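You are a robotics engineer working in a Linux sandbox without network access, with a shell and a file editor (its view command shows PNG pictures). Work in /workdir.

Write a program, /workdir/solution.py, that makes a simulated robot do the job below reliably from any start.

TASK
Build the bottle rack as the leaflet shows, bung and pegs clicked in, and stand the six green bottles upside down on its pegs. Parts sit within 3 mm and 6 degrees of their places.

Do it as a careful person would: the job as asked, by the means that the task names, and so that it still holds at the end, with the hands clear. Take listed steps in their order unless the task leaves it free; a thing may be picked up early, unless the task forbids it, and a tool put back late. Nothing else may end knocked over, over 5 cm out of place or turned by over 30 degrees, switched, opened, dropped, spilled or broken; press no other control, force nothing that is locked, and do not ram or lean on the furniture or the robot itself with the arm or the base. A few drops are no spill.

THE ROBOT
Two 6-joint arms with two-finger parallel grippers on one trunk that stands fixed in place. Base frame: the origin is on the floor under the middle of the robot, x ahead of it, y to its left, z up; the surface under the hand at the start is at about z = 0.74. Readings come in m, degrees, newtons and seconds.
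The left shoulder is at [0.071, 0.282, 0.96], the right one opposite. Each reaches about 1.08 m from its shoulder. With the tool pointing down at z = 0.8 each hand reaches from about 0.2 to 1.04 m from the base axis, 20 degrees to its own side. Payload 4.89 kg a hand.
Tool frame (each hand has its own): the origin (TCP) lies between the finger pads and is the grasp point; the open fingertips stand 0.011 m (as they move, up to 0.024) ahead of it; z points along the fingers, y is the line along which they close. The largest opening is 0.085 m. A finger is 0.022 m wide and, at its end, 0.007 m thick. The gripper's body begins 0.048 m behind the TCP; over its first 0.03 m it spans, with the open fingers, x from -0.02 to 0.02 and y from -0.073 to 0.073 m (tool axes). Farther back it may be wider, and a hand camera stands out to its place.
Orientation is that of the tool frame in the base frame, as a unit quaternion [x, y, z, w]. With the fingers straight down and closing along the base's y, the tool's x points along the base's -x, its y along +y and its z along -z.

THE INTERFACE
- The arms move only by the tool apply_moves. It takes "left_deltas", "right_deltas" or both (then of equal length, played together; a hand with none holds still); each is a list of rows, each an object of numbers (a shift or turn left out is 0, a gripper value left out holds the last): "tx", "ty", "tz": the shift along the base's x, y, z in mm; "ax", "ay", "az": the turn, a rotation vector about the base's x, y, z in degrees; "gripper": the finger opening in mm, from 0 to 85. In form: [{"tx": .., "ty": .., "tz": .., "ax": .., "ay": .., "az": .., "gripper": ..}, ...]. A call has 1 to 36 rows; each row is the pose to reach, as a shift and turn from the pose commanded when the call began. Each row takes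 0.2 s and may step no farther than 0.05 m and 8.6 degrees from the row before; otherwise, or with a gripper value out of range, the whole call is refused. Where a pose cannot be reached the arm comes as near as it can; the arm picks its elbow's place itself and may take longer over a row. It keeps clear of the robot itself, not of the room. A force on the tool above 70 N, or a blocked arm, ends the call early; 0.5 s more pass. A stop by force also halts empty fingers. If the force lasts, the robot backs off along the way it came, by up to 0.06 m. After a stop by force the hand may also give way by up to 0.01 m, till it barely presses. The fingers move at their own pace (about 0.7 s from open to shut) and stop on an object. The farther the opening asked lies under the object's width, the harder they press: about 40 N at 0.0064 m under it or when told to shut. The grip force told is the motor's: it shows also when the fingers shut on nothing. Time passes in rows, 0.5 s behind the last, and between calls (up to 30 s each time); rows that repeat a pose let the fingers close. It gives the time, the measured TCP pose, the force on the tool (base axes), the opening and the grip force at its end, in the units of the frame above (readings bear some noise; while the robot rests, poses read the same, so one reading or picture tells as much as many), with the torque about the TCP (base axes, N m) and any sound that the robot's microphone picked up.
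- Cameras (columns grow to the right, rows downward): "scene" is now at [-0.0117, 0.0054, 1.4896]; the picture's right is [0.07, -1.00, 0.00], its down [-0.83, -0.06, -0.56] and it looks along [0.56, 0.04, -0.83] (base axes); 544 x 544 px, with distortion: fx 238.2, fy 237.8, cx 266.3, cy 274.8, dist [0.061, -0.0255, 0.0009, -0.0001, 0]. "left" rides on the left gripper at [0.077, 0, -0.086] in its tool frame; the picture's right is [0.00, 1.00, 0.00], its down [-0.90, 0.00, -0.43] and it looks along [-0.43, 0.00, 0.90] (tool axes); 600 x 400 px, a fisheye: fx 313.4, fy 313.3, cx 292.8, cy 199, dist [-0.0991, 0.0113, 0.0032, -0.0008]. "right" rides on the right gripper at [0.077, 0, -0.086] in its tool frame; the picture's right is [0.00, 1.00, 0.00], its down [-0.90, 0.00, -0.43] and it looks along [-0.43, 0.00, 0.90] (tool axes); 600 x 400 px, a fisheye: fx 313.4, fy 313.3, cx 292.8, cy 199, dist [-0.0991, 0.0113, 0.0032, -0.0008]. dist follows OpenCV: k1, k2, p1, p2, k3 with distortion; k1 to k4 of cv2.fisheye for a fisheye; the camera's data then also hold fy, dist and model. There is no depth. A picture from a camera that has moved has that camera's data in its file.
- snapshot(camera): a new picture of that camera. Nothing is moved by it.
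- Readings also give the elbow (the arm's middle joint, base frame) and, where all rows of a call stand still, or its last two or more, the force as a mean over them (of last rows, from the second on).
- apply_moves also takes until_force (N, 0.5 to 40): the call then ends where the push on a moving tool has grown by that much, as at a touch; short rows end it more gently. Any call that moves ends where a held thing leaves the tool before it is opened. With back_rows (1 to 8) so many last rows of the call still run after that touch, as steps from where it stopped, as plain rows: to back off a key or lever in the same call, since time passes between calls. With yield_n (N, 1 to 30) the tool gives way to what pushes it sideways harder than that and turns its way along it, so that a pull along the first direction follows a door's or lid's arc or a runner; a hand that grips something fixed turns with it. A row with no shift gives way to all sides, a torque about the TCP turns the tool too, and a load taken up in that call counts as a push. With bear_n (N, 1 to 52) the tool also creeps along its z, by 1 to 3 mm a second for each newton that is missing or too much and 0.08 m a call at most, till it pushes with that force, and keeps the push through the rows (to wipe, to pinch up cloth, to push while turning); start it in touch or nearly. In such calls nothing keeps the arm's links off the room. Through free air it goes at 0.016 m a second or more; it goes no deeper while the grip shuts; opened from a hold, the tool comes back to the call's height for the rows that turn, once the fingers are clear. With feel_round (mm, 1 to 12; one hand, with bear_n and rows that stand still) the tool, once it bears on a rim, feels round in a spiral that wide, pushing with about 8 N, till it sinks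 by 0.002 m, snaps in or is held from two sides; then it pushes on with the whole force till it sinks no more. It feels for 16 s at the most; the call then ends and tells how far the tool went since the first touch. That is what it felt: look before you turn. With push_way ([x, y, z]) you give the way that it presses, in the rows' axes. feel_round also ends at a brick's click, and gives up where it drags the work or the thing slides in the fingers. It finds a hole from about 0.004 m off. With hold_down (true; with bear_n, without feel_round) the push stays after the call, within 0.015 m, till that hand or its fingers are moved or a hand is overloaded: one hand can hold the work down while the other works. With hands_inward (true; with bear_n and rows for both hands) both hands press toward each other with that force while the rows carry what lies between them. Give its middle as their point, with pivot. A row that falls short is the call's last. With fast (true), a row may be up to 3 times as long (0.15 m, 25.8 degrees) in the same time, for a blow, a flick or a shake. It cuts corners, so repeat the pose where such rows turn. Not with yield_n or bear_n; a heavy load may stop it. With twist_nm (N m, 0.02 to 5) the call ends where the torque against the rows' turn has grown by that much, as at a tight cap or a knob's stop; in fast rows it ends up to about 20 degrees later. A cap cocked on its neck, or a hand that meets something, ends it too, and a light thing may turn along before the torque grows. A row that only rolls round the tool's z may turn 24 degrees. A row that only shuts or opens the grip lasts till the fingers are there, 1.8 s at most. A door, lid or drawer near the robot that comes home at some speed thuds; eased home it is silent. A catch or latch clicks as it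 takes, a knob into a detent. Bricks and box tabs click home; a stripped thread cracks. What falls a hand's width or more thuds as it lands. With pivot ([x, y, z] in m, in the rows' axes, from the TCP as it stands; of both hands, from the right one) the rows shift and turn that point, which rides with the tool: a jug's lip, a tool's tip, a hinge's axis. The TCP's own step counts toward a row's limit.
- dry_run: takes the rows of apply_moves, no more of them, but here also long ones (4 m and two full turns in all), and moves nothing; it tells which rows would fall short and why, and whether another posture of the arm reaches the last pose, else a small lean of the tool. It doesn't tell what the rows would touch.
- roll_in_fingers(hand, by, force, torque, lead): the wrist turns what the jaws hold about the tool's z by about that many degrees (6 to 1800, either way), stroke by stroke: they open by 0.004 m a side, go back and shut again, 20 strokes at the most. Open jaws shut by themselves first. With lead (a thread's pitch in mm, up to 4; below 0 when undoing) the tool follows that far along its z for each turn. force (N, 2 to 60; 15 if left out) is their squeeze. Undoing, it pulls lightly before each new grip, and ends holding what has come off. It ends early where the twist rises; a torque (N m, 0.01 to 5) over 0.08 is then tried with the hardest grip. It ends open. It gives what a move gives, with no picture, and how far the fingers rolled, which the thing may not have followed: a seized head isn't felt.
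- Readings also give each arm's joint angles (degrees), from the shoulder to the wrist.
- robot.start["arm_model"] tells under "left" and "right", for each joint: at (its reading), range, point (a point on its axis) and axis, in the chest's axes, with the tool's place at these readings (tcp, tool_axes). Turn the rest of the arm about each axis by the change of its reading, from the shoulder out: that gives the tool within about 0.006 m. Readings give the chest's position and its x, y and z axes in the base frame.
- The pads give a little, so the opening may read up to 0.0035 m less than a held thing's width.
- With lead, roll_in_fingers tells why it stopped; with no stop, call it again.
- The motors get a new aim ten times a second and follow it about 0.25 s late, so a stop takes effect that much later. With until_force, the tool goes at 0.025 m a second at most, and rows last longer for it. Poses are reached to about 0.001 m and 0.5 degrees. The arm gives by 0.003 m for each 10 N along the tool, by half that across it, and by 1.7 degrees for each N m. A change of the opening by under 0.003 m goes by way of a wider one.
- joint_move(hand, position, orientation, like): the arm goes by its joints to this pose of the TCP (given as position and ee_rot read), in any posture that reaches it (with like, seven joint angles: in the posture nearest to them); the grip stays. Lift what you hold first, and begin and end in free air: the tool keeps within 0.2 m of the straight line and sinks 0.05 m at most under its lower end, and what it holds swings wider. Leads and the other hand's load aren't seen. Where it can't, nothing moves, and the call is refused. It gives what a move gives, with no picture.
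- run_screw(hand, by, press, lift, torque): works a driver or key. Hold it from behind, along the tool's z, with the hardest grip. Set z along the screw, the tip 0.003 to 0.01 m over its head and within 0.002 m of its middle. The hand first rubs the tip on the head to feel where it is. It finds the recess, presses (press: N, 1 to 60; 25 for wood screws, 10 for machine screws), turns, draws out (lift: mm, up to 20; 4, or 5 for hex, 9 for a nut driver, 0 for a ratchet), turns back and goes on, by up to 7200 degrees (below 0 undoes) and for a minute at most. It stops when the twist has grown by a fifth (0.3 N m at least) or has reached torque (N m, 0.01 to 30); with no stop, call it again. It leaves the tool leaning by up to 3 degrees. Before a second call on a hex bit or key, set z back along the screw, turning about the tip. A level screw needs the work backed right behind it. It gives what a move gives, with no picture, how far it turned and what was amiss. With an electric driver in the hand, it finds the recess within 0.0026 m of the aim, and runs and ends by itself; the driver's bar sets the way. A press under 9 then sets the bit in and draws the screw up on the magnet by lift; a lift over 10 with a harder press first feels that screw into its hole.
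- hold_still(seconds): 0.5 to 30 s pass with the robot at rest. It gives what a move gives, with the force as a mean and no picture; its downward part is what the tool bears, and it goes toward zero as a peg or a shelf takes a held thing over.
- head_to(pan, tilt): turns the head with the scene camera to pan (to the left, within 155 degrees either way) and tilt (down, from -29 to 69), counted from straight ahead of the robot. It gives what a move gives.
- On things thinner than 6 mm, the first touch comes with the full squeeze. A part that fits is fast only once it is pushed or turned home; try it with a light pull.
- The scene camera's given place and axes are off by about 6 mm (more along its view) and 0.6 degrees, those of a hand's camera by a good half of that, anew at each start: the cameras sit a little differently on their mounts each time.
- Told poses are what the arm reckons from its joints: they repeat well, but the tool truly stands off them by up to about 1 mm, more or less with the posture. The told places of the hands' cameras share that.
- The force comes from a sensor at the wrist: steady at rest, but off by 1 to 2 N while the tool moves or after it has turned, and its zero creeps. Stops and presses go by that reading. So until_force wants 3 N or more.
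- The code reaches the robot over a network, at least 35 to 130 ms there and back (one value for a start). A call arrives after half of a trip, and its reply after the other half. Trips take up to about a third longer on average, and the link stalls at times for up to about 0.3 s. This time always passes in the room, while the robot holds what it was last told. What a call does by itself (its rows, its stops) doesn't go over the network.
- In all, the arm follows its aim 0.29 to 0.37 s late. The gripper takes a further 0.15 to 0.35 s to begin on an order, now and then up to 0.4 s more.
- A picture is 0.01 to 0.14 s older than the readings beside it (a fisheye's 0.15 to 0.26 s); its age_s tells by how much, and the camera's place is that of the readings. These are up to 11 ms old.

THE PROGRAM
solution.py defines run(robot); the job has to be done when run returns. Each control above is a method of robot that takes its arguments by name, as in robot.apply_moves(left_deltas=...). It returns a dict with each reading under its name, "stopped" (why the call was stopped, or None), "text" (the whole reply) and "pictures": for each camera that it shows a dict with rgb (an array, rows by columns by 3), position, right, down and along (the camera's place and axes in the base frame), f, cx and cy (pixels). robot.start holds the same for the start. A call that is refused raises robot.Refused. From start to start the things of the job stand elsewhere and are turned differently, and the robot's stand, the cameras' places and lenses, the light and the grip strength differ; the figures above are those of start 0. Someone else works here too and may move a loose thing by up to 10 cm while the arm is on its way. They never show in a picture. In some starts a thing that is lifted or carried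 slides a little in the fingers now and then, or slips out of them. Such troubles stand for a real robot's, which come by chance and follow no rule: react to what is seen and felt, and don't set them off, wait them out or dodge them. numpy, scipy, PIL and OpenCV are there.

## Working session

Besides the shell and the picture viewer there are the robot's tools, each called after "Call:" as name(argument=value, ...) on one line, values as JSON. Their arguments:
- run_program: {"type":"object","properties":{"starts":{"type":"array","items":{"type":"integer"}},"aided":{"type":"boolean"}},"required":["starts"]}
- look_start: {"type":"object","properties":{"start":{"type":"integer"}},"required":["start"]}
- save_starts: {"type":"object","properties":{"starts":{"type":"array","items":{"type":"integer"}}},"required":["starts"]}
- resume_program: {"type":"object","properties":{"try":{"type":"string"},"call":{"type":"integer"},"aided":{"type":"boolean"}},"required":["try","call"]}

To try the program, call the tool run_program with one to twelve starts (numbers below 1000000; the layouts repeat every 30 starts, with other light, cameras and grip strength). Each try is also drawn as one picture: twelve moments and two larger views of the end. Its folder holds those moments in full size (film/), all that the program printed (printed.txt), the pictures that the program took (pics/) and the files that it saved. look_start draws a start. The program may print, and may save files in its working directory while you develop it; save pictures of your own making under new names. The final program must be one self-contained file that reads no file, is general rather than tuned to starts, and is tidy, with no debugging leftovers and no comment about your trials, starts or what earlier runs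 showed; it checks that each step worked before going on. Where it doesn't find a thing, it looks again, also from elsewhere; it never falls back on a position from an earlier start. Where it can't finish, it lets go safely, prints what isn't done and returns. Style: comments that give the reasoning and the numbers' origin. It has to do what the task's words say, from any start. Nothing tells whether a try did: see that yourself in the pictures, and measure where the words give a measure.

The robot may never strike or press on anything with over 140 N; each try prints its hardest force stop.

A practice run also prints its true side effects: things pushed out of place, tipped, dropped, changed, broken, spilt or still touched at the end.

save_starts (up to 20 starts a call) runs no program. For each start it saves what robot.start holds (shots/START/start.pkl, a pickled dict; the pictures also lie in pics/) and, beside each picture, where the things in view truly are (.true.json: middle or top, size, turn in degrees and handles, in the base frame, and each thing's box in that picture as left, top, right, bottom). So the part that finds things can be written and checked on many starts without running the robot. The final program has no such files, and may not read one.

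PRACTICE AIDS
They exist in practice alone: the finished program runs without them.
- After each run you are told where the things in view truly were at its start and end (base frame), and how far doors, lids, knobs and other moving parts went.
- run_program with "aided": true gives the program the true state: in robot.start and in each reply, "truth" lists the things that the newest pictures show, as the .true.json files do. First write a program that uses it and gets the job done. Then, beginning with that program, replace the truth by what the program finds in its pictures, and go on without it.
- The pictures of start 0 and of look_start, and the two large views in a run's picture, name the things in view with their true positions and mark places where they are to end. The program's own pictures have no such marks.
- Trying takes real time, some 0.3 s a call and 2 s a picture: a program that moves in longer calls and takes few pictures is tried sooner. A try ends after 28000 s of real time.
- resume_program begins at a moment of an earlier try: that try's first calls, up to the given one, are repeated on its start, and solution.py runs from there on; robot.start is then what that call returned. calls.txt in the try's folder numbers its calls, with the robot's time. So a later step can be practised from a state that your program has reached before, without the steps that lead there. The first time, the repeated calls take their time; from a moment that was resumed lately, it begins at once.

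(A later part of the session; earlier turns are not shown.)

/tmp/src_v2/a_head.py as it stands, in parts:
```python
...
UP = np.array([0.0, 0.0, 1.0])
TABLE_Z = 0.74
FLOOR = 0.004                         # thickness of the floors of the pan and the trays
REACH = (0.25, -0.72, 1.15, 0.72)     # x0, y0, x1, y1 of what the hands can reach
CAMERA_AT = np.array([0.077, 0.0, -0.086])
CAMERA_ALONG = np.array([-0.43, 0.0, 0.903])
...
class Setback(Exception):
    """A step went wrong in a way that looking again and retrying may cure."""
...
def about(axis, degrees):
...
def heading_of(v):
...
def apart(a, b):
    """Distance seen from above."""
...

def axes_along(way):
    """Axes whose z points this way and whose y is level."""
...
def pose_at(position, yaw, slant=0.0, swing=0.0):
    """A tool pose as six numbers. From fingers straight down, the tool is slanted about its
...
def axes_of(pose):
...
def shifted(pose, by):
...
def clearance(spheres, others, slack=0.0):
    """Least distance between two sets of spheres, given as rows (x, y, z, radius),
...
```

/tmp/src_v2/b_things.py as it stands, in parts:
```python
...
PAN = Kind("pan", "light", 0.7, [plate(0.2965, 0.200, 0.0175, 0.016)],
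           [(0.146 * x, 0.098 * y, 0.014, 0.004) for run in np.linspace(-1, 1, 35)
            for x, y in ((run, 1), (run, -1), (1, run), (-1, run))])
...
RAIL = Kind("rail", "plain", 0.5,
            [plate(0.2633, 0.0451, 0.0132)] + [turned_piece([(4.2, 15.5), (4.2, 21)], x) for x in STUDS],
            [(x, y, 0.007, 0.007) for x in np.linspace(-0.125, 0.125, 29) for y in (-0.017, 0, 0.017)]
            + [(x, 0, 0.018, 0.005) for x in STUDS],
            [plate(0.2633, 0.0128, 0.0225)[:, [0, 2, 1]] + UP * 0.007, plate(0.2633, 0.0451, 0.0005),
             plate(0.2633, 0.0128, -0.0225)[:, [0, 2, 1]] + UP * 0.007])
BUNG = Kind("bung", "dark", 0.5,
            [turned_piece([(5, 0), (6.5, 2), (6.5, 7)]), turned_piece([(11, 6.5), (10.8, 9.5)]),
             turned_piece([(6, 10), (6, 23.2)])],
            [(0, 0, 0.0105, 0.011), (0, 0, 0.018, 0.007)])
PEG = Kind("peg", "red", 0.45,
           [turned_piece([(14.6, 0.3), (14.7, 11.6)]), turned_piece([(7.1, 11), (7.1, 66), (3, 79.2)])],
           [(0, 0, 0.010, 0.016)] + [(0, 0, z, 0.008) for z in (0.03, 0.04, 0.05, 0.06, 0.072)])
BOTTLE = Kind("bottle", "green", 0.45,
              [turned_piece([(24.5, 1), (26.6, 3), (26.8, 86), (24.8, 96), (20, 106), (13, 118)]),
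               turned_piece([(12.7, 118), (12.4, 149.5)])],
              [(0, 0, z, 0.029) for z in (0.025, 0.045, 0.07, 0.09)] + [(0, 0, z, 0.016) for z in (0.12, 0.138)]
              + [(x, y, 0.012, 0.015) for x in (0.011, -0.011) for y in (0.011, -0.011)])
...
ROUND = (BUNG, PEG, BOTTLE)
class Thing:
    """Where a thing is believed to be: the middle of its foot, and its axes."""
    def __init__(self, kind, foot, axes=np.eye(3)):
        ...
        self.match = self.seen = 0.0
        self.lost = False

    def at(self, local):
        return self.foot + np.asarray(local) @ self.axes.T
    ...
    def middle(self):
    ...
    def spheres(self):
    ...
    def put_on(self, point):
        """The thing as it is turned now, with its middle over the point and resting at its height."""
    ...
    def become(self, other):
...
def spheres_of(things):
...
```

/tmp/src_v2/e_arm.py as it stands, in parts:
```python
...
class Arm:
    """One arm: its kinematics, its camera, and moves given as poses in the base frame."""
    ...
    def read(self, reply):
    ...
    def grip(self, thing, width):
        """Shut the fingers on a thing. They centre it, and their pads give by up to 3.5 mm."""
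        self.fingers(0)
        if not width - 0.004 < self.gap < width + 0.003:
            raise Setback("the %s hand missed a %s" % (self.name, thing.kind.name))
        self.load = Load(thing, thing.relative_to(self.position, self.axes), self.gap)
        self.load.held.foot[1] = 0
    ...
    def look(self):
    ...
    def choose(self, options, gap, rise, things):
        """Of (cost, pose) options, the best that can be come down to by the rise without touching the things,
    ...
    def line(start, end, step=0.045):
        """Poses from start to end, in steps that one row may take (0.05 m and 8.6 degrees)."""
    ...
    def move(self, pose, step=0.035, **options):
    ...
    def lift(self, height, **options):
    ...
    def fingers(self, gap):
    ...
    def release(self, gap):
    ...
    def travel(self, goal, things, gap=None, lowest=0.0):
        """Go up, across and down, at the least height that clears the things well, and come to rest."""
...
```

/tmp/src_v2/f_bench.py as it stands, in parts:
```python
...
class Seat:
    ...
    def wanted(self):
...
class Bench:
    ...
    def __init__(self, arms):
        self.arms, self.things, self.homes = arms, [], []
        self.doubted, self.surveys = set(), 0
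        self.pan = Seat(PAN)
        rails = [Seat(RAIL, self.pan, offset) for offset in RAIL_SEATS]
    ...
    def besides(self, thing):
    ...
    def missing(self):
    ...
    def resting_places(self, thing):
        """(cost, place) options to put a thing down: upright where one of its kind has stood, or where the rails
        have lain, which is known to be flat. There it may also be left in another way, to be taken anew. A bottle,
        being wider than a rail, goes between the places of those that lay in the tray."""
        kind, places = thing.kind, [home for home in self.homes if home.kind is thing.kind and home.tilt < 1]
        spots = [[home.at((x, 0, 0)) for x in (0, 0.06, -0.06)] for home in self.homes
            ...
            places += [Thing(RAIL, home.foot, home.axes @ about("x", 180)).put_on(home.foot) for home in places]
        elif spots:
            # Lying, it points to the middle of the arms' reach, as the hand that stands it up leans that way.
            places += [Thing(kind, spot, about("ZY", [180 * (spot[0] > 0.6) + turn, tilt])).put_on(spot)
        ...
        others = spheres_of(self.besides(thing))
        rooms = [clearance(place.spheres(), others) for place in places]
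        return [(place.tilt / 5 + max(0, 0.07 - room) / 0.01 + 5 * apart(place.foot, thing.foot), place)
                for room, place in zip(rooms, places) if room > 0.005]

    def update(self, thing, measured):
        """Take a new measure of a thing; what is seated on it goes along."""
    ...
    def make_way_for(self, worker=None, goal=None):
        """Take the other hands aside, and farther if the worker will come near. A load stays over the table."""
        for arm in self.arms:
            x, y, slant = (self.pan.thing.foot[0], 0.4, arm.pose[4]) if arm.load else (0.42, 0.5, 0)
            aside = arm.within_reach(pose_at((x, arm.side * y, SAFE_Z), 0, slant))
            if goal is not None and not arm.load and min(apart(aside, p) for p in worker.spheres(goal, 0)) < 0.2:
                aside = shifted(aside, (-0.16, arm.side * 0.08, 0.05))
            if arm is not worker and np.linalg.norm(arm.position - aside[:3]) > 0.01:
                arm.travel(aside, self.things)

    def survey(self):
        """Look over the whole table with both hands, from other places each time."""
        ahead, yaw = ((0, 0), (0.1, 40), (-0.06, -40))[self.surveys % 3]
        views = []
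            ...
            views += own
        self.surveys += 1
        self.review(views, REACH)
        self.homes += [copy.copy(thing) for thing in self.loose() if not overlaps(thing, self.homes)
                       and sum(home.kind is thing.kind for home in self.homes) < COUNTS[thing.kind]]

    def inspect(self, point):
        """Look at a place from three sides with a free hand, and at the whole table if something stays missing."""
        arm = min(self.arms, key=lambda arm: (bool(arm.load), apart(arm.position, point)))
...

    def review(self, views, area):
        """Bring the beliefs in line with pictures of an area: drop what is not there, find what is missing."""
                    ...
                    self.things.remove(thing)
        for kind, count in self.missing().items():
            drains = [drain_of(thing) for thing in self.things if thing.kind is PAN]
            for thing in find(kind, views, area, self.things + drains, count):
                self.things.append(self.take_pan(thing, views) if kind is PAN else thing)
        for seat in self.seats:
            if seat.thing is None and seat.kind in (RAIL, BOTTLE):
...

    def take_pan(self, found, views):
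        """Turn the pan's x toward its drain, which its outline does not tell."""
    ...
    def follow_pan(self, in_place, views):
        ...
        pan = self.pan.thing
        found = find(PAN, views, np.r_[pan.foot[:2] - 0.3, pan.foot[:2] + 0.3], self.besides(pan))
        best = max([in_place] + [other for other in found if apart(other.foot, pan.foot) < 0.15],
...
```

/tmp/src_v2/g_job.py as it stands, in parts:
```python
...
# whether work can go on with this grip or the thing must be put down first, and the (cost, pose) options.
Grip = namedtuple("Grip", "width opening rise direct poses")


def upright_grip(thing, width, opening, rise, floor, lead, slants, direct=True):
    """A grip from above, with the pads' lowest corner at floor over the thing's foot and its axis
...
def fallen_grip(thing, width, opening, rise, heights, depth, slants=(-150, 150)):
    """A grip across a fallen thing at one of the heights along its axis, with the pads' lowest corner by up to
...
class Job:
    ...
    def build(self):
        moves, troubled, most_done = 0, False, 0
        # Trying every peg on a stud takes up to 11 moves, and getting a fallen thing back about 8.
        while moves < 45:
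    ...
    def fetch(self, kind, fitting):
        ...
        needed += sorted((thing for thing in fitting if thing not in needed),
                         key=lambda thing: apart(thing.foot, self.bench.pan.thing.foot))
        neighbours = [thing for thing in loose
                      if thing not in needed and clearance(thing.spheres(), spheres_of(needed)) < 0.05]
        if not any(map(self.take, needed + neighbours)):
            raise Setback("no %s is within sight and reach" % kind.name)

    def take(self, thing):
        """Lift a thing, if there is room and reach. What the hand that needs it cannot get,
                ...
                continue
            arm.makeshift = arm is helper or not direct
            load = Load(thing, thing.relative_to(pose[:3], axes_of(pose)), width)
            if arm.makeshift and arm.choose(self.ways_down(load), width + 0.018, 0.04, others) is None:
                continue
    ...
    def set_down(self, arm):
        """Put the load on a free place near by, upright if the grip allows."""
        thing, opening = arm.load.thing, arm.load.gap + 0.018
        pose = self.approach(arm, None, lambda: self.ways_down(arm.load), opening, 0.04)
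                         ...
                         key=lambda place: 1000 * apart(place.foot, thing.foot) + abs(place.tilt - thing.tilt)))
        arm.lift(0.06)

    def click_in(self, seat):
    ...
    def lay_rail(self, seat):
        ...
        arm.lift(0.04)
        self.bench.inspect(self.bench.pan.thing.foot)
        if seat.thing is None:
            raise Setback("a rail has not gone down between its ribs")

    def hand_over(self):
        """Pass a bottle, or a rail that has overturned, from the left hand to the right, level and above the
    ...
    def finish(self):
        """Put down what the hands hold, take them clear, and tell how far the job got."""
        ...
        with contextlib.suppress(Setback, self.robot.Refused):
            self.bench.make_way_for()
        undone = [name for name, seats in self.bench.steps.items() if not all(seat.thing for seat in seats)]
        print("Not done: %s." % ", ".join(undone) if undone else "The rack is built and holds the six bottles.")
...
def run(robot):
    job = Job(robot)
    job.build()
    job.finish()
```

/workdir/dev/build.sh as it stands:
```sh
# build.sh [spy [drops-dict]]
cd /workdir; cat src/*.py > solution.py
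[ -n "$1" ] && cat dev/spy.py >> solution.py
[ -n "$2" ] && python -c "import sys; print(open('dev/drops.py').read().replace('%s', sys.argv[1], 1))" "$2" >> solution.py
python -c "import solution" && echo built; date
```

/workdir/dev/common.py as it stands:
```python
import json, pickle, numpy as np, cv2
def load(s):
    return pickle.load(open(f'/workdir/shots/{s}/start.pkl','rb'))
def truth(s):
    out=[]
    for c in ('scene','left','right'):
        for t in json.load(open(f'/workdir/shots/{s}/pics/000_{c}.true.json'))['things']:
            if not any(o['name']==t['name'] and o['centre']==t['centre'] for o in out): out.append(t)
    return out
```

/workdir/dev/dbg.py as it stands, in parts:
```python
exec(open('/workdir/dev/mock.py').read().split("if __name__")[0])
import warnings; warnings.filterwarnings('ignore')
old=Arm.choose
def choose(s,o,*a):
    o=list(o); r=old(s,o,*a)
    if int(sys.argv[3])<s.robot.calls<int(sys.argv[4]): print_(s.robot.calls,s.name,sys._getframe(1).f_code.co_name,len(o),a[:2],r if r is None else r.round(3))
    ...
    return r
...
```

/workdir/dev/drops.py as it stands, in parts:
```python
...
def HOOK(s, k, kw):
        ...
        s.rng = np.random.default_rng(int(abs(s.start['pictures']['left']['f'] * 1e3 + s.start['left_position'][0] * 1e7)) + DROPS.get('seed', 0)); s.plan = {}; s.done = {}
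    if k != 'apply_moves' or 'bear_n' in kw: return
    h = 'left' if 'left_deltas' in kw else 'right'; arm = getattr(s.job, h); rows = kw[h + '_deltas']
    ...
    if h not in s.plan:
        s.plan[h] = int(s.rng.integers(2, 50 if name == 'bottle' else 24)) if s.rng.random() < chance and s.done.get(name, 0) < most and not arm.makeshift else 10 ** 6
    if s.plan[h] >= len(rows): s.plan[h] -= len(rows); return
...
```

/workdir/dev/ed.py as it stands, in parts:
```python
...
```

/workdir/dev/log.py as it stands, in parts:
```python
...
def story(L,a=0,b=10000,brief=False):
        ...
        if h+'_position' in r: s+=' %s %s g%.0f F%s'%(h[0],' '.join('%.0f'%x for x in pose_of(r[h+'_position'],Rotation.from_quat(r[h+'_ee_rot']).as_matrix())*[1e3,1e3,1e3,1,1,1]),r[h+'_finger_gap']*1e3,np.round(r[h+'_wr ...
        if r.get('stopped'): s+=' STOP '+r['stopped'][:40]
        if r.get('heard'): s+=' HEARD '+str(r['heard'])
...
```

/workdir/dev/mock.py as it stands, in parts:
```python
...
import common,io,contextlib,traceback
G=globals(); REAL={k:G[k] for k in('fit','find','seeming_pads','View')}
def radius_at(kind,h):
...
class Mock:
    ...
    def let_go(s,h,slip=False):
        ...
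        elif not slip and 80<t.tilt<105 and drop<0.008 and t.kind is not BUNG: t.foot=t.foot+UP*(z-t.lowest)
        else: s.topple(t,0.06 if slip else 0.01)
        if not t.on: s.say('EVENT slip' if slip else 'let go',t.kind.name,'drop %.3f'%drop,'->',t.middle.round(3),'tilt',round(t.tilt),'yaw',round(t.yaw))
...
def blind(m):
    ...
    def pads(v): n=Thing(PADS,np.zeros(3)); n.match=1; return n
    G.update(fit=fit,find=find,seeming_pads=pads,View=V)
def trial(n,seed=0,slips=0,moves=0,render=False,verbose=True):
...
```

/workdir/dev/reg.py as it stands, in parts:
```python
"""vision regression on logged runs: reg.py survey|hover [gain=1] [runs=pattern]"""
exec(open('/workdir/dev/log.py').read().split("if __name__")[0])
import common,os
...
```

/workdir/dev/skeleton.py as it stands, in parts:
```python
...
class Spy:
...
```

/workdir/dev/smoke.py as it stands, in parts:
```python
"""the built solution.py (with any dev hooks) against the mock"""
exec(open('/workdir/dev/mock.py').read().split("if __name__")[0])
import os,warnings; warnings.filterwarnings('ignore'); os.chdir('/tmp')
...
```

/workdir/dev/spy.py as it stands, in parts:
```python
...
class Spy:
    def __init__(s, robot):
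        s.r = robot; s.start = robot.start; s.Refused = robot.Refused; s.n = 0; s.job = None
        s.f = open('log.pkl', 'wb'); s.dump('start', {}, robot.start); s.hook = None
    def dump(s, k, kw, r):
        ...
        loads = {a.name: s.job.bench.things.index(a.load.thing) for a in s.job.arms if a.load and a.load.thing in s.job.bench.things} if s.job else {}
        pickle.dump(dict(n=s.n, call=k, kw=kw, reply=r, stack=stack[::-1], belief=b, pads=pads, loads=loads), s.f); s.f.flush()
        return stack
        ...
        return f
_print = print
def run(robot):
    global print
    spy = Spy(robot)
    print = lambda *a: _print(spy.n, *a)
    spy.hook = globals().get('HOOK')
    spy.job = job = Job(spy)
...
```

```bash
cd /workdir && python - <<'E'
exec(open('dev/ed.py').read())
edit('src/b_things.py',[('''        self.lost = False

    def at''','''        self.lost = False           # it has left the fingers and has not been seen since
        self.tumbled = False        # it may lie in any way, which takes a close look to tell

    def at''')])
edit('src/f_bench.py',[
('''        self.arms, self.things, self.homes = arms, [], []
        self.doubted, self.surveys = set(), 0
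''','''        self.arms, self.things, self.surveys = arms, [], 0
        self.homes = []             # the loose things as they were first seen
        self.bare = []              # points on the table that are well clear of trays and edges
        self.mirages = []           # finds that a close look has refuted
        self.doubted = set()        # things that one picture has failed to show
        self.hemmed = []            # things for which room is being made
'''),
('''        """(cost, place) options to put a thing down: upright where one of its kind has stood, or where the rails
        have lain, which is known to be flat. There it may also be left in another way, to be taken anew. A bottle,
        being wider than a rail, goes between the places of those that lay in the tray."""
''','''        """(cost, place) options to put a thing down: upright where one of its kind has stood, on bare table, or
        where the rails have lain, in a tray that it cannot roll out of. There it may also be left in another way,
        to be taken anew. A bottle, being wider than a rail, goes between the two rails' places."""
'''),
('''        elif spots:
''','''        else:
            places += [Thing(kind, spot) for spot in self.bare if self.hemmed and apart(spot, thing.foot) < 0.3]
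        if spots and kind in ROUND:
'''),
('''        rooms = [clearance(place.spheres(), others) for place in places]
''','''        # The open hand needs 0.075 m to either side of what it takes.
        places = [place for place in places if clearance(place.spheres(), spheres_of(self.hemmed)) > 0.08]
        rooms = [clearance(place.spheres(), others) for place in places]
'''),
('''        self.surveys += 1
        self.review(views, REACH)
''','''        self.review(views, REACH)
        self.surveys += 1
        points = grid(REACH, 0.01, 0)
        room = ndimage.distance_transform_edt(vote(views, "blue", points, self.things) > 0.4, 0.01)
        self.bare = points[::3, ::3][room[::3, ::3] > 0.04]
'''),
('''            drains = [drain_of(thing) for thing in self.things if thing.kind is PAN]
            for thing in find(kind, views, area, self.things + drains, count):
                self.things.append(self.take_pan(thing, views) if kind is PAN else thing)
''','''            # An open drain is as dark as the bung, and must not be taken for it.
            drains = [fit(drain_of(pan), views, (2, 2, 0, 0, 0, 0)) for pan in self.things if pan.kind is PAN]
            decoys = self.mirages + [drain for drain in drains if drain.certain or not self.surveys]
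            for thing in find(kind, views, area, self.things + decoys, count):
                thing.tumbled = thing.tilt > 1 or self.surveys > 0
                self.things.append(self.take_pan(thing, views) if kind is PAN else thing)
'''),
('''        for kind, count in self.missing().items():
            # An open''','''        self.review_bottles_on_pegs(views)
        for kind, count in self.missing().items():
            # An open'''),
('''    def take_pan(''','''    def review_bottles_on_pegs(self, views):
        """See that the bottles on the rack are still there, and whether a missing one has dropped onto a peg."""
        for seat in self.seats:
            if seat.kind is BOTTLE and seat.thing:
                if sum(view.lacks(seat.thing, self.besides(seat.thing)) for view in views) > 1:
                    self.things.remove(seat.thing)
                    seat.thing = None
            elif seat.kind is BOTTLE and seat.base.thing and BOTTLE in self.missing():
                seen = fit(seat.wanted(), views, (2, 2, 0, 1, 1, 0), self.besides(seat.base.thing))
                if seen.seen > 0.5 and seen.convincing:
                    seat.thing = seat.wanted()
                    self.things.append(seat.thing)

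    def take_pan('''),
])
between('src/f_bench.py','    def inspect(','    def review(','''    def look_round(self, point, distance):
        """Pictures of a place from three sides, taken with a free hand from this far if there is room."""
        arm = min(self.arms, key=lambda arm: (bool(arm.load), apart(arm.position, point)))
        point, views = np.r_[point[:2], TABLE_Z], []
        for side in (-60, 0, 60):
            aims = [pose_at(point, heading_of(point - arm.base) + side * share, slant)
                    for share in (1, 0.6, 1.4) for slant in (-10, 0, 10, 20, 30)]
            options = [(abs(aim[4]) / 10 + abs(aim[3] - aims[0][3]) / 8 + 30 * more,
                        shifted(aim, -axes_of(aim) @ (CAMERA_AT + CAMERA_ALONG * (distance + more))))
                       for aim in aims for more in (0, 0.04, 0.08, 0.12, 0.16)]
            pose = arm.choose(options, 0.085, 0, self.things)
            if pose is not None:
                self.make_way_for(arm, pose)
                arm.travel(pose, self.things, 0.085)
                views.append(arm.look())
        return views

    def inspect(self, point):
        """Review what is round a place, and the whole table if something stays missing.
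        From 0.36 m a picture takes in the whole pan, at about 1 mm a pixel."""
        views = self.look_round(point, 0.36)
        if len(views) > 1:
            self.review(views, square(point, 0.3))
        if self.missing() and not any(arm.load for arm in self.arms):
            self.survey()
        if self.missing():
            self.mirages.clear()

    def examine(self, thing):
        """Find a small thing anew from close by, to tell how it lies and on what."""
        views, thing.tumbled = self.look_round(thing.middle, 0.2), False
        if len(views) > 1:
            found = find(thing.kind, views, square(thing.middle, thing.kind.height + 0.03), self.besides(thing))
            if not found:
                self.things.remove(thing)
                self.mirages.append(thing)
                raise Setback("a close look shows no %s where one was seen" % thing.kind.name)
            thing.become(found[0])

''')
edit('src/f_bench.py',[("np.r_[pan.foot[:2] - 0.3, pan.foot[:2] + 0.3]","square(pan.foot, 0.3)")])
edit('src/a_head.py',[('''def axes_along(way):''','''def square(centre, reach):
    return np.r_[centre[:2] - reach, centre[:2] + reach]


def axes_along(way):''')])
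edit('src/g_job.py',[
('''        if not any(map(self.take, needed + neighbours)):
            raise Setback("no %s is within sight and reach" % kind.name)
''','''        for thing in needed + neighbours:
            if thing.tumbled and thing.kind in (BUNG, PEG):
                self.bench.examine(thing)
            self.bench.hemmed = needed if thing in neighbours else []
            if self.take(thing):
                return
        raise Setback("no %s is within sight and reach" % kind.name)
'''),
('''            arm.makeshift = arm is helper or not direct
''','''            arm.makeshift = arm is helper or not direct or bool(self.bench.hemmed)
'''),
('''        arm.lift(0.06)
''','''        thing.tumbled = arm.makeshift
        arm.lift(0.06)
'''),
('''        moves, troubled, most_done = 0, False, 0
''','''        moves, troubled, most_done = 0, False, 0
'''),
('''                else:
                    return
''','''                else:
                    self.bench.inspect(self.bench.pan.thing.foot)
                    if all(seat.thing for seat in self.bench.seats):
                        return
'''),
('''        for arm in self.arms:
            if not arm.load:
                if arm.gap < 0.08:
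                    arm.release(arm.gap + 0.015)
                if abs(arm.pose[5]) > 45:
                    arm.move(shifted(arm.pose, (0, arm.side * 0.08, 0)))
        if self.focus is None:
            self.bench.survey()
        else:
            self.bench.inspect(self.focus)
''','''        self.free_empty_hands()
        if self.focus is None:
            self.bench.survey()
        else:
            self.bench.inspect(self.focus)

    def free_empty_hands(self):
        """Open the fingers from whatever they have caught, and draw back a hand that reaches in sideways."""
        for arm in self.arms:
            if not arm.load and arm.gap < 0.08:
                arm.release(arm.gap + 0.015)
            if not arm.load and abs(arm.pose[5]) > 45:
                arm.move(shifted(arm.pose, (0, arm.side * 0.08, 0)))
'''),
('''            self.bench.make_way_for()
        undone''','''            self.free_empty_hands()
            self.bench.make_way_for()
        undone'''),
])
edit('src/e_arm.py',[('''        """Shut the fingers on a thing. They centre it, and their pads give by up to 3.5 mm."""
        self.fingers(0)
        if not width - 0.004 < self.gap < width + 0.003:
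            raise Setback("the %s hand missed a %s" % (self.name, thing.kind.name))
''','''        """Shut the fingers on a thing. They centre it, and their pads give by up to 3.5 mm. The bung measures
        12 to 26 mm however it is caught, and is small enough to be set down unseen in a better place."""
        self.fingers(0)
        if not width - 0.004 < self.gap < width + 0.003:
            if not (thing.kind is BUNG and 0.011 < self.gap < 0.027):
                raise Setback("the %s hand missed a %s" % (self.name, thing.kind.name))
            self.makeshift = True
''')])
s=open('dev/drops.py').read()
s=s.replace("int(s.rng.integers(2, 50 if name == 'bottle' else 24))","int(s.rng.integers(3, DROPS.get('rows', 36) if name == 'bottle' else 20))")
s=s.replace("    if k != 'apply_moves' or","    if s.n > DROPS.get('calls', 650) or 'until' in DROPS and all(x.thing for x in s.job.bench.steps[DROPS['until']]): raise Enough\n    if k != 'apply_moves' or")
open('dev/drops.py','w').write(s)
s=open('dev/spy.py').read()
s=s.replace("_print = print\n","_print = print\nclass Enough(Exception): pass\n").replace("    job.build()\n    job.finish()","    try:\n        job.build()\n        job.finish()\n    except Enough: print('cut short')")
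s=s.replace("    print = lambda *a: _print(spy.n, *a)\n","    said = []\n    def print(*a):\n        said.append(a[:1]); spy.said = a\n        if said.count(a[:1]) < 5 or a[0] == 'DROP': _print(spy.n, *a) if 'slipped' not in str(a) or said[-2:-1] != [('DROP',)] else None\n")
s=s.replace("s.hook = None","s.hook = None").replace("s.n = 0; s.job = None","s.n = 0; s.job = None; s.said = None").replace("loads=loads), s.f); s.f.flush()","loads=loads, said=s.said), s.f); s.f.flush(); s.said = None")
open('dev/spy.py','w').write(s)
edit('dev/log.py',[("        if r.get('stopped')","        if e.get('said'): s='  >> '+' '.join(map(str,e['said']))+'\\n'+s\n        if r.get('stopped')")])
edit('dev/mock.py',[("for k in('fit','find','seeming_pads','View')","for k in('fit','find','seeming_pads','View','vote')"),
("    G.update(fit=fit,find=find,","""    def vote(views,cue,P,things):
        a=m.table; X,Y=P[...,0],P[...,1]; ok=(X>a[0])&(Y>a[1])&(X<a[2])&(Y<a[3])&(np.hypot(X-m.pan.foot[0],Y-m.pan.foot[1])>0.15)
        for x,y in m.trays: ok&=~((abs(X-x)<0.16)&(abs(Y-y)<0.128))
        return ok*1.
    G.update(vote=vote,fit=fit,find=find,""")])
E
sh dev/build.sh spy "{'bung': (1,4), 'until': 'the bung', 'calls': 260}" && python dev/smoke.py 6 | cut -c1-150 | head -40; sh dev/mk.sh slips=3 seed=3 moves=1
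```

```text
built
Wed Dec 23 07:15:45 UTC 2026
19 DROP bung right [0.67 0.01 0.89]
34 Setback: no bung is within sight and reach.
47 Setback: no bung is within sight and reach.
60 Setback: no bung is within sight and reach.
73 Setback: no bung is within sight and reach.
261 cut short
6 0 FAIL bad 0 time 483 calls 261 pics 118 cpu 23 minroom 0.013 bottle 148
      20 let go bung drop 0.115 -> [ 0.6  -0.03  0.75] tilt 110 yaw -109
OK 23
2 3 OK  bad 4 time 978 calls 489 pics 111 cpu 32 minroom 0.0034 bottle 240
      94 EVENT slip peg drop 0.125 -> [ 0.88 -0.08  0.76] tilt 98 yaw 158
      118 let go peg drop 0.000 -> [ 0.74 -0.17  0.76] tilt 98 yaw -30
      135 let go peg drop 0.000 -> [ 0.74 -0.17  0.78] tilt 0 yaw 140
      157 let go peg drop 0.000 -> [ 0.74 -0.17  0.78] tilt 0 yaw 140
      165 EVENT moved pan [-0.04  0.06  0.  ]
      165 >> Setback: a rail is not where it was seen.
      184 let go peg drop 0.000 -> [ 0.62 -0.1   0.78] tilt 0 yaw -75
      218 EVENT slip peg drop 0.050 -> [0.68 0.36 0.76] tilt 98 yaw 169
      232 BAD arms close left [ 0.42  0.5   1.11  0.   -0.   -0.  ] [0.56 0.38 0.86]
10 3 FAIL bad 16 time 418 calls 215 pics 74 cpu 12 minroom 0.0039 rail 68
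      35 >> Setback: something is in the way of a rail.
      45 EVENT slip rail drop 0.171 -> [ 0.86 -0.33  0.75] tilt 180 yaw 55
      53 EVENT moved rail [0.01 0.01 0.  ]
      63 let go rail drop 0.000 -> [ 0.69 -0.25  0.76] tilt 180 yaw 0
      80 >> Setback: the right hand has no room or no reach.
      89 >> Setback: the right hand has no room or no reach.
      96 >> Setback: the right hand has no room or no reach.
      103 >> Setback: the right hand has no room or no reach.
      110 >> Setback: the right hand has no room or no reach.
      117 >> Setback: the right hand has no room or no reach.
12 3 FAIL bad 0 time 440 calls 252 pics 94 cpu 15 minroom 0.0174 rail 66
      21 EVENT moved pan [ 0.01 -0.05  0.  ]
      21 >> Setback: a pan is not where it was seen.
      34 press missed
      38 EVENT slip bung drop 0.003 -> [ 0.63 -0.01  0.76] tilt 0 yaw -50
      91 let go peg drop 0.000 -> [0.4  0.   0.78] tilt 0 yaw -120
      102 let go peg drop 0.000 -> [0.4  0.21 0.78] tilt 0 yaw -68
      103 >> Setback: no rail is within sight and reach.
      111 >> Setback: no rail is within sight and reach.
      118 >> Setback: no rail is within sight and reach.
      125 >> Setback: no rail is within sight and reach.
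14 3 OK  bad 6 time 934 calls 475 pics 104 cpu 29 minroom 0.002 rail 183
      49 EVENT slip rail drop 0.085 -> [0.68 0.07 0.76] tilt 180 yaw 65
      78 let go rail drop 0.003 -> [ 0.64 -0.15  0.75] tilt 0 yaw 180
      126 EVENT moved peg [0.03 0.04 0.  ]
      126 >> Setback: a peg is not where it was seen.
      156 let go peg drop 0.000 -> [ 0.57 -0.15  0.78] tilt 0 yaw 122
      165 EVENT slip peg drop 0.032 -> [0.63 0.01 0.76] tilt 98 yaw -111
      190 let go peg drop 0.000 -> [ 0.63 -0.22  0.76] tilt 98 yaw 30
      207 let go peg drop 0.000 -> [ 0.66 -0.3   0.78] tilt 0 yaw -170
      386 EVENT slip bottle drop 0.192 -> [ 0.6  -0.09  0.79] tilt 90 yaw 124
26 3 FAIL bad 0 time 628 calls 375 pics 168 cpu 18 minroom 0.0091 peg 119
      20 EVENT slip bung drop 0.041 -> [ 0.93 -0.44  0.75] tilt 110 yaw -111
      44 let go peg drop 0.000 -> [ 0.97 -0.33  0.78] tilt 0 yaw -62
      45 >> Setback: no bung is within sight and reach.
      59 >> Setback: no bung is within sight and reach.
      72 >> Setback: no bung is within sight and reach.
      85 >> Setback: no bung is within sight and reach.
      98 >> Setback: no bung is within sight and reach.
      111 >> Setback: no bung is within sight and reach.
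      118 EVENT moved bung [0.02 0.06 0.  ]
      138 EVENT slip peg drop 0.031 -> [ 0.93 -0.23  0.75] tilt 98 yaw -4
13 3 OK  bad 18 time 857 calls 427 pics 93 cpu 30 minroom -0.0336 bottle 304
      116 EVENT moved pan [-0.01  0.05  0.  ]
      116 >> Setback: a rail is not where it was seen.
      131 EVENT slip peg drop 0.050 -> [0.45 0.01 0.75] tilt 98 yaw 69
      155 let go peg drop 0.000 -> [ 0.47 -0.3   0.76] tilt 98 yaw 150
      172 let go peg drop 0.000 -> [ 0.54 -0.3   0.78] tilt 0 yaw 10
      259 EVENT slip bottle drop 0.247 -> [0.68 0.17 0.79] tilt 90 yaw -45
      281 let go bottle drop 0.000 -> [ 0.47 -0.34  0.77] tilt 90 yaw -17
      293 let go bottle drop -0.000 -> [ 0.47 -0.34  0.82] tilt 0 yaw -20
      304 BAD hit right bottle -0.034 [  0.57  -0.12   1.02 -30.    -0.    90.  ]
25 3 OK  bad 4 time 712 calls 355 pics 76 cpu 18 minroom -0.0021 leaflet 80
      63 EVENT moved peg [0.03 0.06 0.  ]
      63 >> Setback: a peg is not where it was seen.
      78 BAD hit right leaflet -0.002 [ 0.97 -0.17  0.9  80.   35.   -0.  ]
      80 BAD hit right leaflet -0.001 [ 0.97 -0.17  0.86 80.   35.   -0.  ]
      119 let go peg drop 0.000 -> [ 0.68 -0.2   0.78] tilt 0 yaw -81
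      303 EVENT slip bottle drop 0.205 -> [0.52 0.02 0.77] tilt 90 yaw -63
```

```bash
cd /workdir && python - <<'E'
exec(open('dev/ed.py').read())
between('src/g_job.py','    # The bung is taken by its flange or','def placings','''    # The bung is taken by its flange or, being as long as it is wide, in whatever way there is room for.
    anyhow = [upright_grip(Thing(BUNG, np.r_[thing.middle[:2] + shift, thing.lowest]), 0.022, 0.038, 0.04, 0.003, 0.016,
                           (0, 20, 35), False) for shift in 0.005 * np.array([(0, 0), (1, 0), (-1, 0), (0, 1), (0, -1)])]
    return [fallen_grip(thing, 0.022, 0.036, 0.04, (0.0085,), 0.007, (-most, most)) for most in (40, 70, 150)] + anyhow


''')
E
grep -A14 "^13 3\|^14 3" /tmp/m2.txt | grep BAD | cut -c1-150; python dev/dbg.py 10 3 62 82 3 1 | tail; python dev/smoke.py 6 | cut -c1-150 | head -30
```

```text
      401 BAD load hit bottle bottle -0.003
      402 BAD load hit bottle bottle -0.008
      304 BAD hit right bottle -0.034 [  0.57  -0.12   1.02 -30.    -0.    90.  ]
      306 BAD hit right bottle -0.027 [  0.57  -0.1    1.02 -30.    -0.    90.  ]
      329 BAD hit right bottle -0.034 [  0.57  -0.12   1.02 -30.    -0.    90.  ]
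      331 BAD hit right bottle -0.027 [  0.57  -0.1    1.02 -30.    -0.    90.  ]
64 left take 10 (0.064, 0.05) [ 0.72 -0.25  0.78 -0.   30.   -0.  ]
64 left approach 10 (0.064, 0.05) [ 0.72 -0.25  0.78 -0.   30.   -0.  ]
80 right approach 2 (np.float64(0.064), 0.04) None
19 DROP bung right [0.67 0.01 0.89]
34 Setback: no bung is within sight and reach.
47 Setback: no bung is within sight and reach.
60 Setback: no bung is within sight and reach.
73 Setback: no bung is within sight and reach.
261 cut short
6 0 FAIL bad 0 time 483 calls 261 pics 118 cpu 40 minroom 0.013 bottle 148
      20 let go bung drop 0.115 -> [ 0.6  -0.03  0.75] tilt 110 yaw -109
```

```bash
cd /workdir && cat > /tmp/a.py <<'E'
exec(open('/workdir/dev/mock.py').read().split("if __name__")[0])
m=Mock(13); R,Lf=m.arm['right'],m.arm['left']
for x in(.52,.6):
  for z in (1.02,1.08):
    place=np.array([x,.1,z])
    for a,P in((R,[pose_at(place+(0,-.37,.04),0,30),pose_at(place+(0,-.22,0),0,30,90),pose_at(place+(0,-.14,0),0,30,90),pose_at(place+(0,-.17,.09),0,30)]),(Lf,[pose_at(place+UP*.1,110,30),pose_at(place,180,30,90),pose_at(place+(0,.08,0),180,30,90)])):
        Q=[q for p,r in zip(P,P[1:]) for q in a.line(p,r)]; S=np.vstack([a.spheres(q,.085) for q in Q]); low=S[S[:,2]-S[:,3]<0.93]
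        print(x,z,a.name,all(map(a.reaches,Q)),'lowest',(S[:,2]-S[:,3]).min().round(3),S[(S[:,2]-S[:,3]).argmin()],*( (low.min(0)[:2],low.max(0)[:2]) if len(low) else ()))
E
python /tmp/a.py; cat > /tmp/b.py <<'E'
exec(open('/workdir/dev/smoke.py').read().split("trial(")[0])
old=Arm.choose
def choose(s,o,*a):
    o=list(o); r=old(s,o,*a)
    if 30<s.robot.n and sys._getframe(1).f_code.co_name=='take': print_(s.robot.n,s.name,len(o),a[:2],r if r is None else r.round(3),len(s.robot.job.bench.bare))
    if s.robot.n>36: sys.exit()
    return r
Arm.choose=choose
trial(6)
E
python /tmp/b.py 2>&1 | tail -22
```

```text
0.52 1.02 right True lowest 0.852 [ 0.4  -0.33  0.9   0.05] [ 0.35 -0.47] [ 0.41 -0.25]
0.52 1.02 left True lowest 0.944 [0.54 0.14 0.96 0.02]
0.52 1.08 right True lowest 0.912 [ 0.4  -0.33  0.96  0.05] [ 0.4  -0.33] [ 0.4  -0.25]
0.52 1.08 left True lowest 1.004 [0.54 0.14 1.02 0.02]
0.6 1.02 right True lowest 0.852 [ 0.48 -0.33  0.9   0.05] [ 0.43 -0.47] [ 0.49 -0.25]
0.6 1.02 left True lowest 0.944 [0.62 0.14 0.96 0.02]
0.6 1.08 right True lowest 0.912 [ 0.48 -0.33  0.96  0.05] [ 0.48 -0.33] [ 0.48 -0.25]
0.6 1.08 left False lowest 1.004 [0.62 0.14 1.02 0.02]
34 right 36 (0.039999999999999994, 0.04) None 358
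34 left 108 (0.038, 0.04) [ 0.6  -0.03  0.77 10.   -0.    0.  ] 358
34 left 36 (0.039999999999999994, 0.04) None 358
34 right 108 (0.038, 0.04) None 358
34 left 108 (0.038, 0.04) None 358
34 right 108 (0.038, 0.04) [ 0.59 -0.03  0.77 10.   -0.    0.  ] 358
34 right 36 (0.039999999999999994, 0.04) None 358
34 left 108 (0.038, 0.04) [ 0.59 -0.03  0.77 10.   -0.    0.  ] 358
34 left 36 (0.039999999999999994, 0.04) None 358
34 right 108 (0.038, 0.04) [ 0.6  -0.03  0.77 10.   -0.    0.  ] 358
34 right 36 (0.039999999999999994, 0.04) None 358
34 left 108 (0.038, 0.04) [ 0.6  -0.03  0.77 10.   -0.    0.  ] 358
34 left 36 (0.039999999999999994, 0.04) None 358
34 right 108 (0.038, 0.04) [ 0.6  -0.04  0.77 10.   -0.    0.  ] 358
34 right 36 (0.039999999999999994, 0.04) None 358
34 left 108 (0.038, 0.04) [ 0.6  -0.04  0.77 10.   -0.    0.  ] 358
34 left 36 (0.039999999999999994, 0.04) None 358
34 left 36 (0.06, 0.05) [  0.52   0.01   0.89 -20.    30.     0.  ] 358
34 left 0 (0.044, 0.04) None 358
34 right 36 (0.06, 0.05) [ 0.52  0.01  0.89 20.   30.    0.  ] 358
34 right 0 (0.044, 0.04) None 358
34 Setback: no bung is within sight and reach.
```

```bash
cd /workdir && python - <<'E'
exec(open('dev/ed.py').read())
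between('src/f_bench.py','        kind, places = thing.kind, [home','    def update(','''        kind, others = thing.kind, spheres_of(self.besides(thing))
        places = [(0, home) for home in self.homes if home.kind is kind and home.tilt < 1]
        spots = [[home.at((x, 0, 0)) for x in (0, 0.06, -0.06)] for home in self.homes
                 if home.kind is RAIL and (kind is not BOTTLE or home.lowest > TABLE_Z + FLOOR / 2)]
        if kind is RAIL:
            places += [(36, Thing(RAIL, home.foot, home.axes @ about("x", 180)).put_on(home.foot))
                       for _, home in places]
        else:
            places += [(4, Thing(kind, spot)) for spot in sorted(self.bare, key=lambda at: apart(at, thing.foot))[:30]]
            # Lying, it points to the middle of the arms' reach, as the hand that stands it up leans that way.
            places += [(tilt / 5, Thing(kind, spot, about("ZY", [180 * (spot[0] > 0.6) + turn, tilt])).put_on(spot))
                       for spot in (np.mean(spots, 0) if spots and kind is BOTTLE else np.reshape(spots, (-1, 3)))
                       for tilt in {BUNG: (0,), PEG: (0, 98), BOTTLE: (0, 90, 180)}[kind]
                       for turn in ((30, -30) if tilt % 180 else (0,))]
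        # The open hand needs 0.075 m to either side of what it takes.
        rooms = [(cost, place, clearance(place.spheres(), others)) for cost, place in places
                 if clearance(place.spheres(), spheres_of(self.hemmed)) > 0.08]
        return [(cost + max(0, 0.07 - room) / 0.01 + 5 * apart(place.foot, thing.foot), place)
                for cost, place, room in rooms if room > 0.005]

''')
s=open('src/g_job.py').read()
s=s.replace('width + 0.018','width + LET_GO').replace('arm.load.gap + 0.018','arm.load.gap + LET_GO')
s=s.replace('Grip = namedtuple("Grip", "width opening rise direct poses")\n','Grip = namedtuple("Grip", "width opening rise direct poses")\nLET_GO = 0.012                        # by so much the fingers open from a thing that they have put down\n')
s=s.replace("key=lambda thing: apart(thing.foot, self.bench.pan.thing.foot))","key=lambda thing: (not thing.tumbled, apart(thing.foot, self.bench.pan.thing.foot)))")
open('src/g_job.py','w').write(s)
E
sh dev/build.sh spy "{'bung': (1,4), 'until': 'the bung', 'calls': 260}" && python dev/smoke.py 6 | cut -c1-150 | head -30
```

```text
built
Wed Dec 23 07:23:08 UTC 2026
19 DROP bung right [0.67 0.01 0.89]
46 Setback: no bung is within sight and reach.
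60 Setback: no bung is within sight and reach.
73 Setback: no bung is within sight and reach.
86 Setback: no bung is within sight and reach.
261 cut short
6 0 FAIL bad 0 time 456 calls 261 pics 114 cpu 103 minroom 0.0139 bottle 31
      20 let go bung drop 0.115 -> [ 0.6  -0.03  0.75] tilt 110 yaw -109
      45 let go bottle drop 0.000 -> [0.85 0.21 0.81] tilt 0 yaw 111
```

```bash
cd /workdir && python - <<'E'
exec(open('dev/ed.py').read())
between('src/g_job.py','    slant, swing, tolerance = {BUNG','        exact = pose_of','''    leans = {BUNG: [(45, 20, 360), (45, 0, 360), (20, 10, 360)], RAIL: [(40, 45, 55)]}.get(wanted.kind, [(90, 10, 2)])
    turns = range(0, 360, 180 if wanted.kind is RAIL else 360 if 20 < wanted.tilt < 160 else 10)
    for (slant, swing, tolerance), turn in itertools.product(leans, turns):
''')
E
sed -i 's/30<s.robot.n/44<s.robot.n/; s/n>36/n>48/' /tmp/b.py; python /tmp/b.py 2>&1 | tail -22
```

```text
19 DROP bung right [0.67 0.01 0.89]
```

```bash
cd /workdir && sh dev/build.sh spy "{'bung': (1,4), 'until': 'the bung', 'calls': 260}" && python dev/smoke.py 6 | cut -c1-150 | head -30; (time timeout 400 python dev/mock.py "starts=[3]" slips=4 seed=1 moves=1 render=1) 2>&1 | cut -c1-140 | head -40
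```

```text
built
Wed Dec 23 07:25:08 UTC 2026
19 DROP bung right [0.67 0.01 0.89]
92 DROP bung right [0.71 0.04 0.79]
129 DROP bung right [0.71 0.04 0.89]
261 cut short
6 0 FAIL bad 0 time 445 calls 261 pics 83 cpu 40 minroom 0.003 bung 172
      20 let go bung drop 0.115 -> [ 0.6  -0.03  0.75] tilt 110 yaw -109
      44 let go bung drop 0.003 -> [ 0.54 -0.07  0.75] tilt 110 yaw -113
      61 let go bung drop 0.000 -> [ 0.54 -0.07  0.75] tilt 57 yaw 15
      78 let go bung drop 0.000 -> [ 0.54 -0.07  0.75] tilt 0 yaw 50
      93 let go bung drop 0.013 -> [0.71 0.04 0.76] tilt 57 yaw 90
      117 let go bung drop 0.005 -> [ 0.54 -0.07  0.75] tilt 0 yaw 20
      130 let go bung drop 0.111 -> [0.64 0.01 0.75] tilt 110 yaw -55
      154 let go bung drop 0.000 -> [ 0.54 -0.07  0.75] tilt 110 yaw -87
      171 let go bung drop 0.000 -> [ 0.54 -0.08  0.75] tilt 110 yaw -165
      188 let go bung drop 0.001 -> [ 0.54 -0.07  0.75] tilt 110 yaw -160
      205 let go bung drop 0.001 -> [ 0.54 -0.07  0.75] tilt 57 yaw 166
      222 let go bung drop 0.000 -> [ 0.53 -0.08  0.75] tilt 110 yaw 59
      239 let go bung drop 0.007 -> [ 0.54 -0.07  0.75] tilt 110 yaw 95
      256 let go bung drop 0.001 -> [ 0.54 -0.07  0.75] tilt 110 yaw 23
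3 1 FAIL bad 11 time 465 calls 263 pics 104 cpu 356 minroom 0.0153 rail 51
      48 EVENT slip rail drop 0.013 -> [ 0.54 -0.35  0.77] tilt 90 yaw -2
      48 >> Setback: the right hand's load slipped out.
      58 >> Setback: a rail is not where it was seen.
      69 >> Setback: a rail is not where it was seen.
      79 BAD arms close left [ 0.24 -0.44  1.02 -9.34 20.   -0.  ] [ 0.42 -0.5   1.11]
      95 >> Setback: a rail is not where it was seen.
      106 >> Setback: a rail is not where it was seen.
      116 BAD arms close left [ 0.25 -0.44  1.02 -9.18 20.   -0.  ] [ 0.42 -0.5   1.11]
      126 EVENT moved peg [-0.07  0.02  0.  ]
      132 >> Setback: a rail is not where it was seen.
      142 >> Setback: a rail is not where it was seen.
      150 >> Setback: no rail is within sight and reach.
      157 >> Setback: no rail is within sight and reach.
      164 >> Setback: no rail is within sight and reach.
      171 >> Setback: no rail is within sight and reach.
      178 >> Setback: no rail is within sight and reach.
      185 >> Setback: no rail is within sight and reach.
      192 >> Setback: no rail is within sight and reach.
      199 >> Setback: no rail is within sight and reach.
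      206 >> Setback: no rail is within sight and reach.
      213 >> Setback: no rail is within sight and reach.
      220 >> Setback: no rail is within sight and reach.
      227 >> Setback: no rail is within sight and reach.
      234 >> Setback: no rail is within sight and reach.
      241 >> Setback: no rail is within sight and reach.
      248 >> Setback: no rail is within sight and reach.
      255 >> Setback: no rail is within sight and reach.
      263 >> Not done: the second rail, the first row of pegs, the second row of pegs, the first row of bottles, the second row of bottles.

real	5m56.473s
user	5m55.969s
sys	0m0.943s
```

```bash
cd /workdir && python - <<'E'
exec(open('dev/ed.py').read())
edit('src/f_bench.py',[('''        return [(cost + max(0, 0.07 - room) / 0.01 + 5 * apart(place.foot, thing.foot), place)
''','''        ample = 0.14 if kind is BUNG else 0.07      # the bung may topple and then need a leaning hand
        return [(cost + max(0, ample - room) / 0.01 + 5 * apart(place.foot, thing.foot), place)
'''),
('''            if goal is not None and not arm.load and min(apart(aside, p) for p in worker.spheres(goal, 0)) < 0.2:
                aside = shifted(aside, (-0.16, arm.side * 0.08, 0.05))
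''','''            if worker and not arm.load:
                body = np.vstack([worker.spheres(pose, 0) for pose in (worker.pose, goal) if pose is not None])
                if min(apart(aside, sphere) for sphere in body) < 0.2:
                    aside = shifted(aside, (-0.16, arm.side * 0.08, 0.05))
'''),('"""Take the other hands aside, and farther if the worker will come near.','"""Take the other hands aside, and farther if the worker is or comes near.')])
E
sh dev/build.sh spy "{'bung': (1,4), 'until': 'the bung', 'calls': 230}" && python dev/smoke.py 2 | cut -c1-150 | head -30
```

```text
built
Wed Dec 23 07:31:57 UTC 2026
19 DROP bung right [0.7  0.08 0.83]
92 DROP bung right [0.7  0.08 0.79]
231 cut short
2 0 FAIL bad 0 time 383 calls 231 pics 73 cpu 26 minroom 0.0007 bung 169
      20 let go bung drop 0.050 -> [0.71 0.08 0.75] tilt 110 yaw 2
      44 let go bung drop 0.006 -> [ 0.83 -0.04  0.75] tilt 110 yaw 97
      61 let go bung drop 0.005 -> [ 0.83 -0.05  0.76] tilt 57 yaw -70
      78 let go bung drop 0.007 -> [ 0.83 -0.04  0.75] tilt 0 yaw 40
      93 let go bung drop 0.013 -> [0.7  0.08 0.75] tilt 110 yaw 25
      117 let go bung drop 0.006 -> [ 0.82 -0.04  0.76] tilt 57 yaw 102
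      134 let go bung drop 0.008 -> [ 0.83 -0.04  0.75] tilt 110 yaw 84
      151 let go bung drop 0.006 -> [ 0.83 -0.05  0.75] tilt 110 yaw -156
      168 let go bung drop 0.000 -> [ 0.83 -0.04  0.75] tilt 110 yaw 42
      185 let go bung drop 0.006 -> [ 0.83 -0.05  0.75] tilt 110 yaw 86
      202 let go bung drop 0.006 -> [ 0.84 -0.05  0.76] tilt 57 yaw -172
      219 let go bung drop 0.009 -> [ 0.83 -0.04  0.75] tilt 57 yaw 38
```

```bash
cd /workdir && python - <<'E'
exec(open('dev/ed.py').read())
edit('dev/mock.py',[("        else: s.topple(t,0.06 if slip else 0.01)","        elif not slip and t.kind is BUNG: c=t.middle; t.axes=about('ZY',[heading_of(t.axes[:,2]),57 if t.tilt<75 else 108]); t.become(t.put_on(np.r_[c[:2],z]))\n        else: s.topple(t,0.06 if slip else 0.01)")])
E
python dev/smoke.py 2 | cut -c1-150 | head -30
```

```text
19 DROP bung right [0.7  0.08 0.83]
75 DROP bung right [0.7  0.08 0.79]
129 DROP bung right [0.7  0.08 0.83]
185 DROP bung right [0.71 0.08 0.79]
231 cut short
2 0 FAIL bad 0 time 383 calls 231 pics 75 cpu 22 minroom 0.006 rail 220
      20 let go bung drop 0.050 -> [0.7  0.08 0.76] tilt 57 yaw 0
      44 let go bung drop 0.010 -> [ 0.83 -0.04  0.75] tilt 57 yaw 173
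      61 let go bung drop 0.006 -> [ 0.83 -0.04  0.75] tilt 0 yaw -60
      76 let go bung drop 0.013 -> [0.7  0.08 0.76] tilt 57 yaw 65
      100 let go bung drop 0.010 -> [ 0.83 -0.04  0.75] tilt 57 yaw 105
      117 let go bung drop 0.006 -> [ 0.83 -0.04  0.75] tilt 0 yaw -60
      130 let go bung drop 0.048 -> [0.73 0.06 0.76] tilt 57 yaw 44
      154 let go bung drop 0.010 -> [ 0.83 -0.04  0.75] tilt 57 yaw -151
      171 let go bung drop 0.006 -> [ 0.83 -0.04  0.75] tilt 0 yaw -60
      186 let go bung drop 0.032 -> [0.7  0.08 0.76] tilt 57 yaw 59
      210 let go bung drop 0.009 -> [ 0.83 -0.04  0.75] tilt 57 yaw 119
      227 let go bung drop 0.006 -> [ 0.83 -0.04  0.75] tilt 0 yaw -60
```

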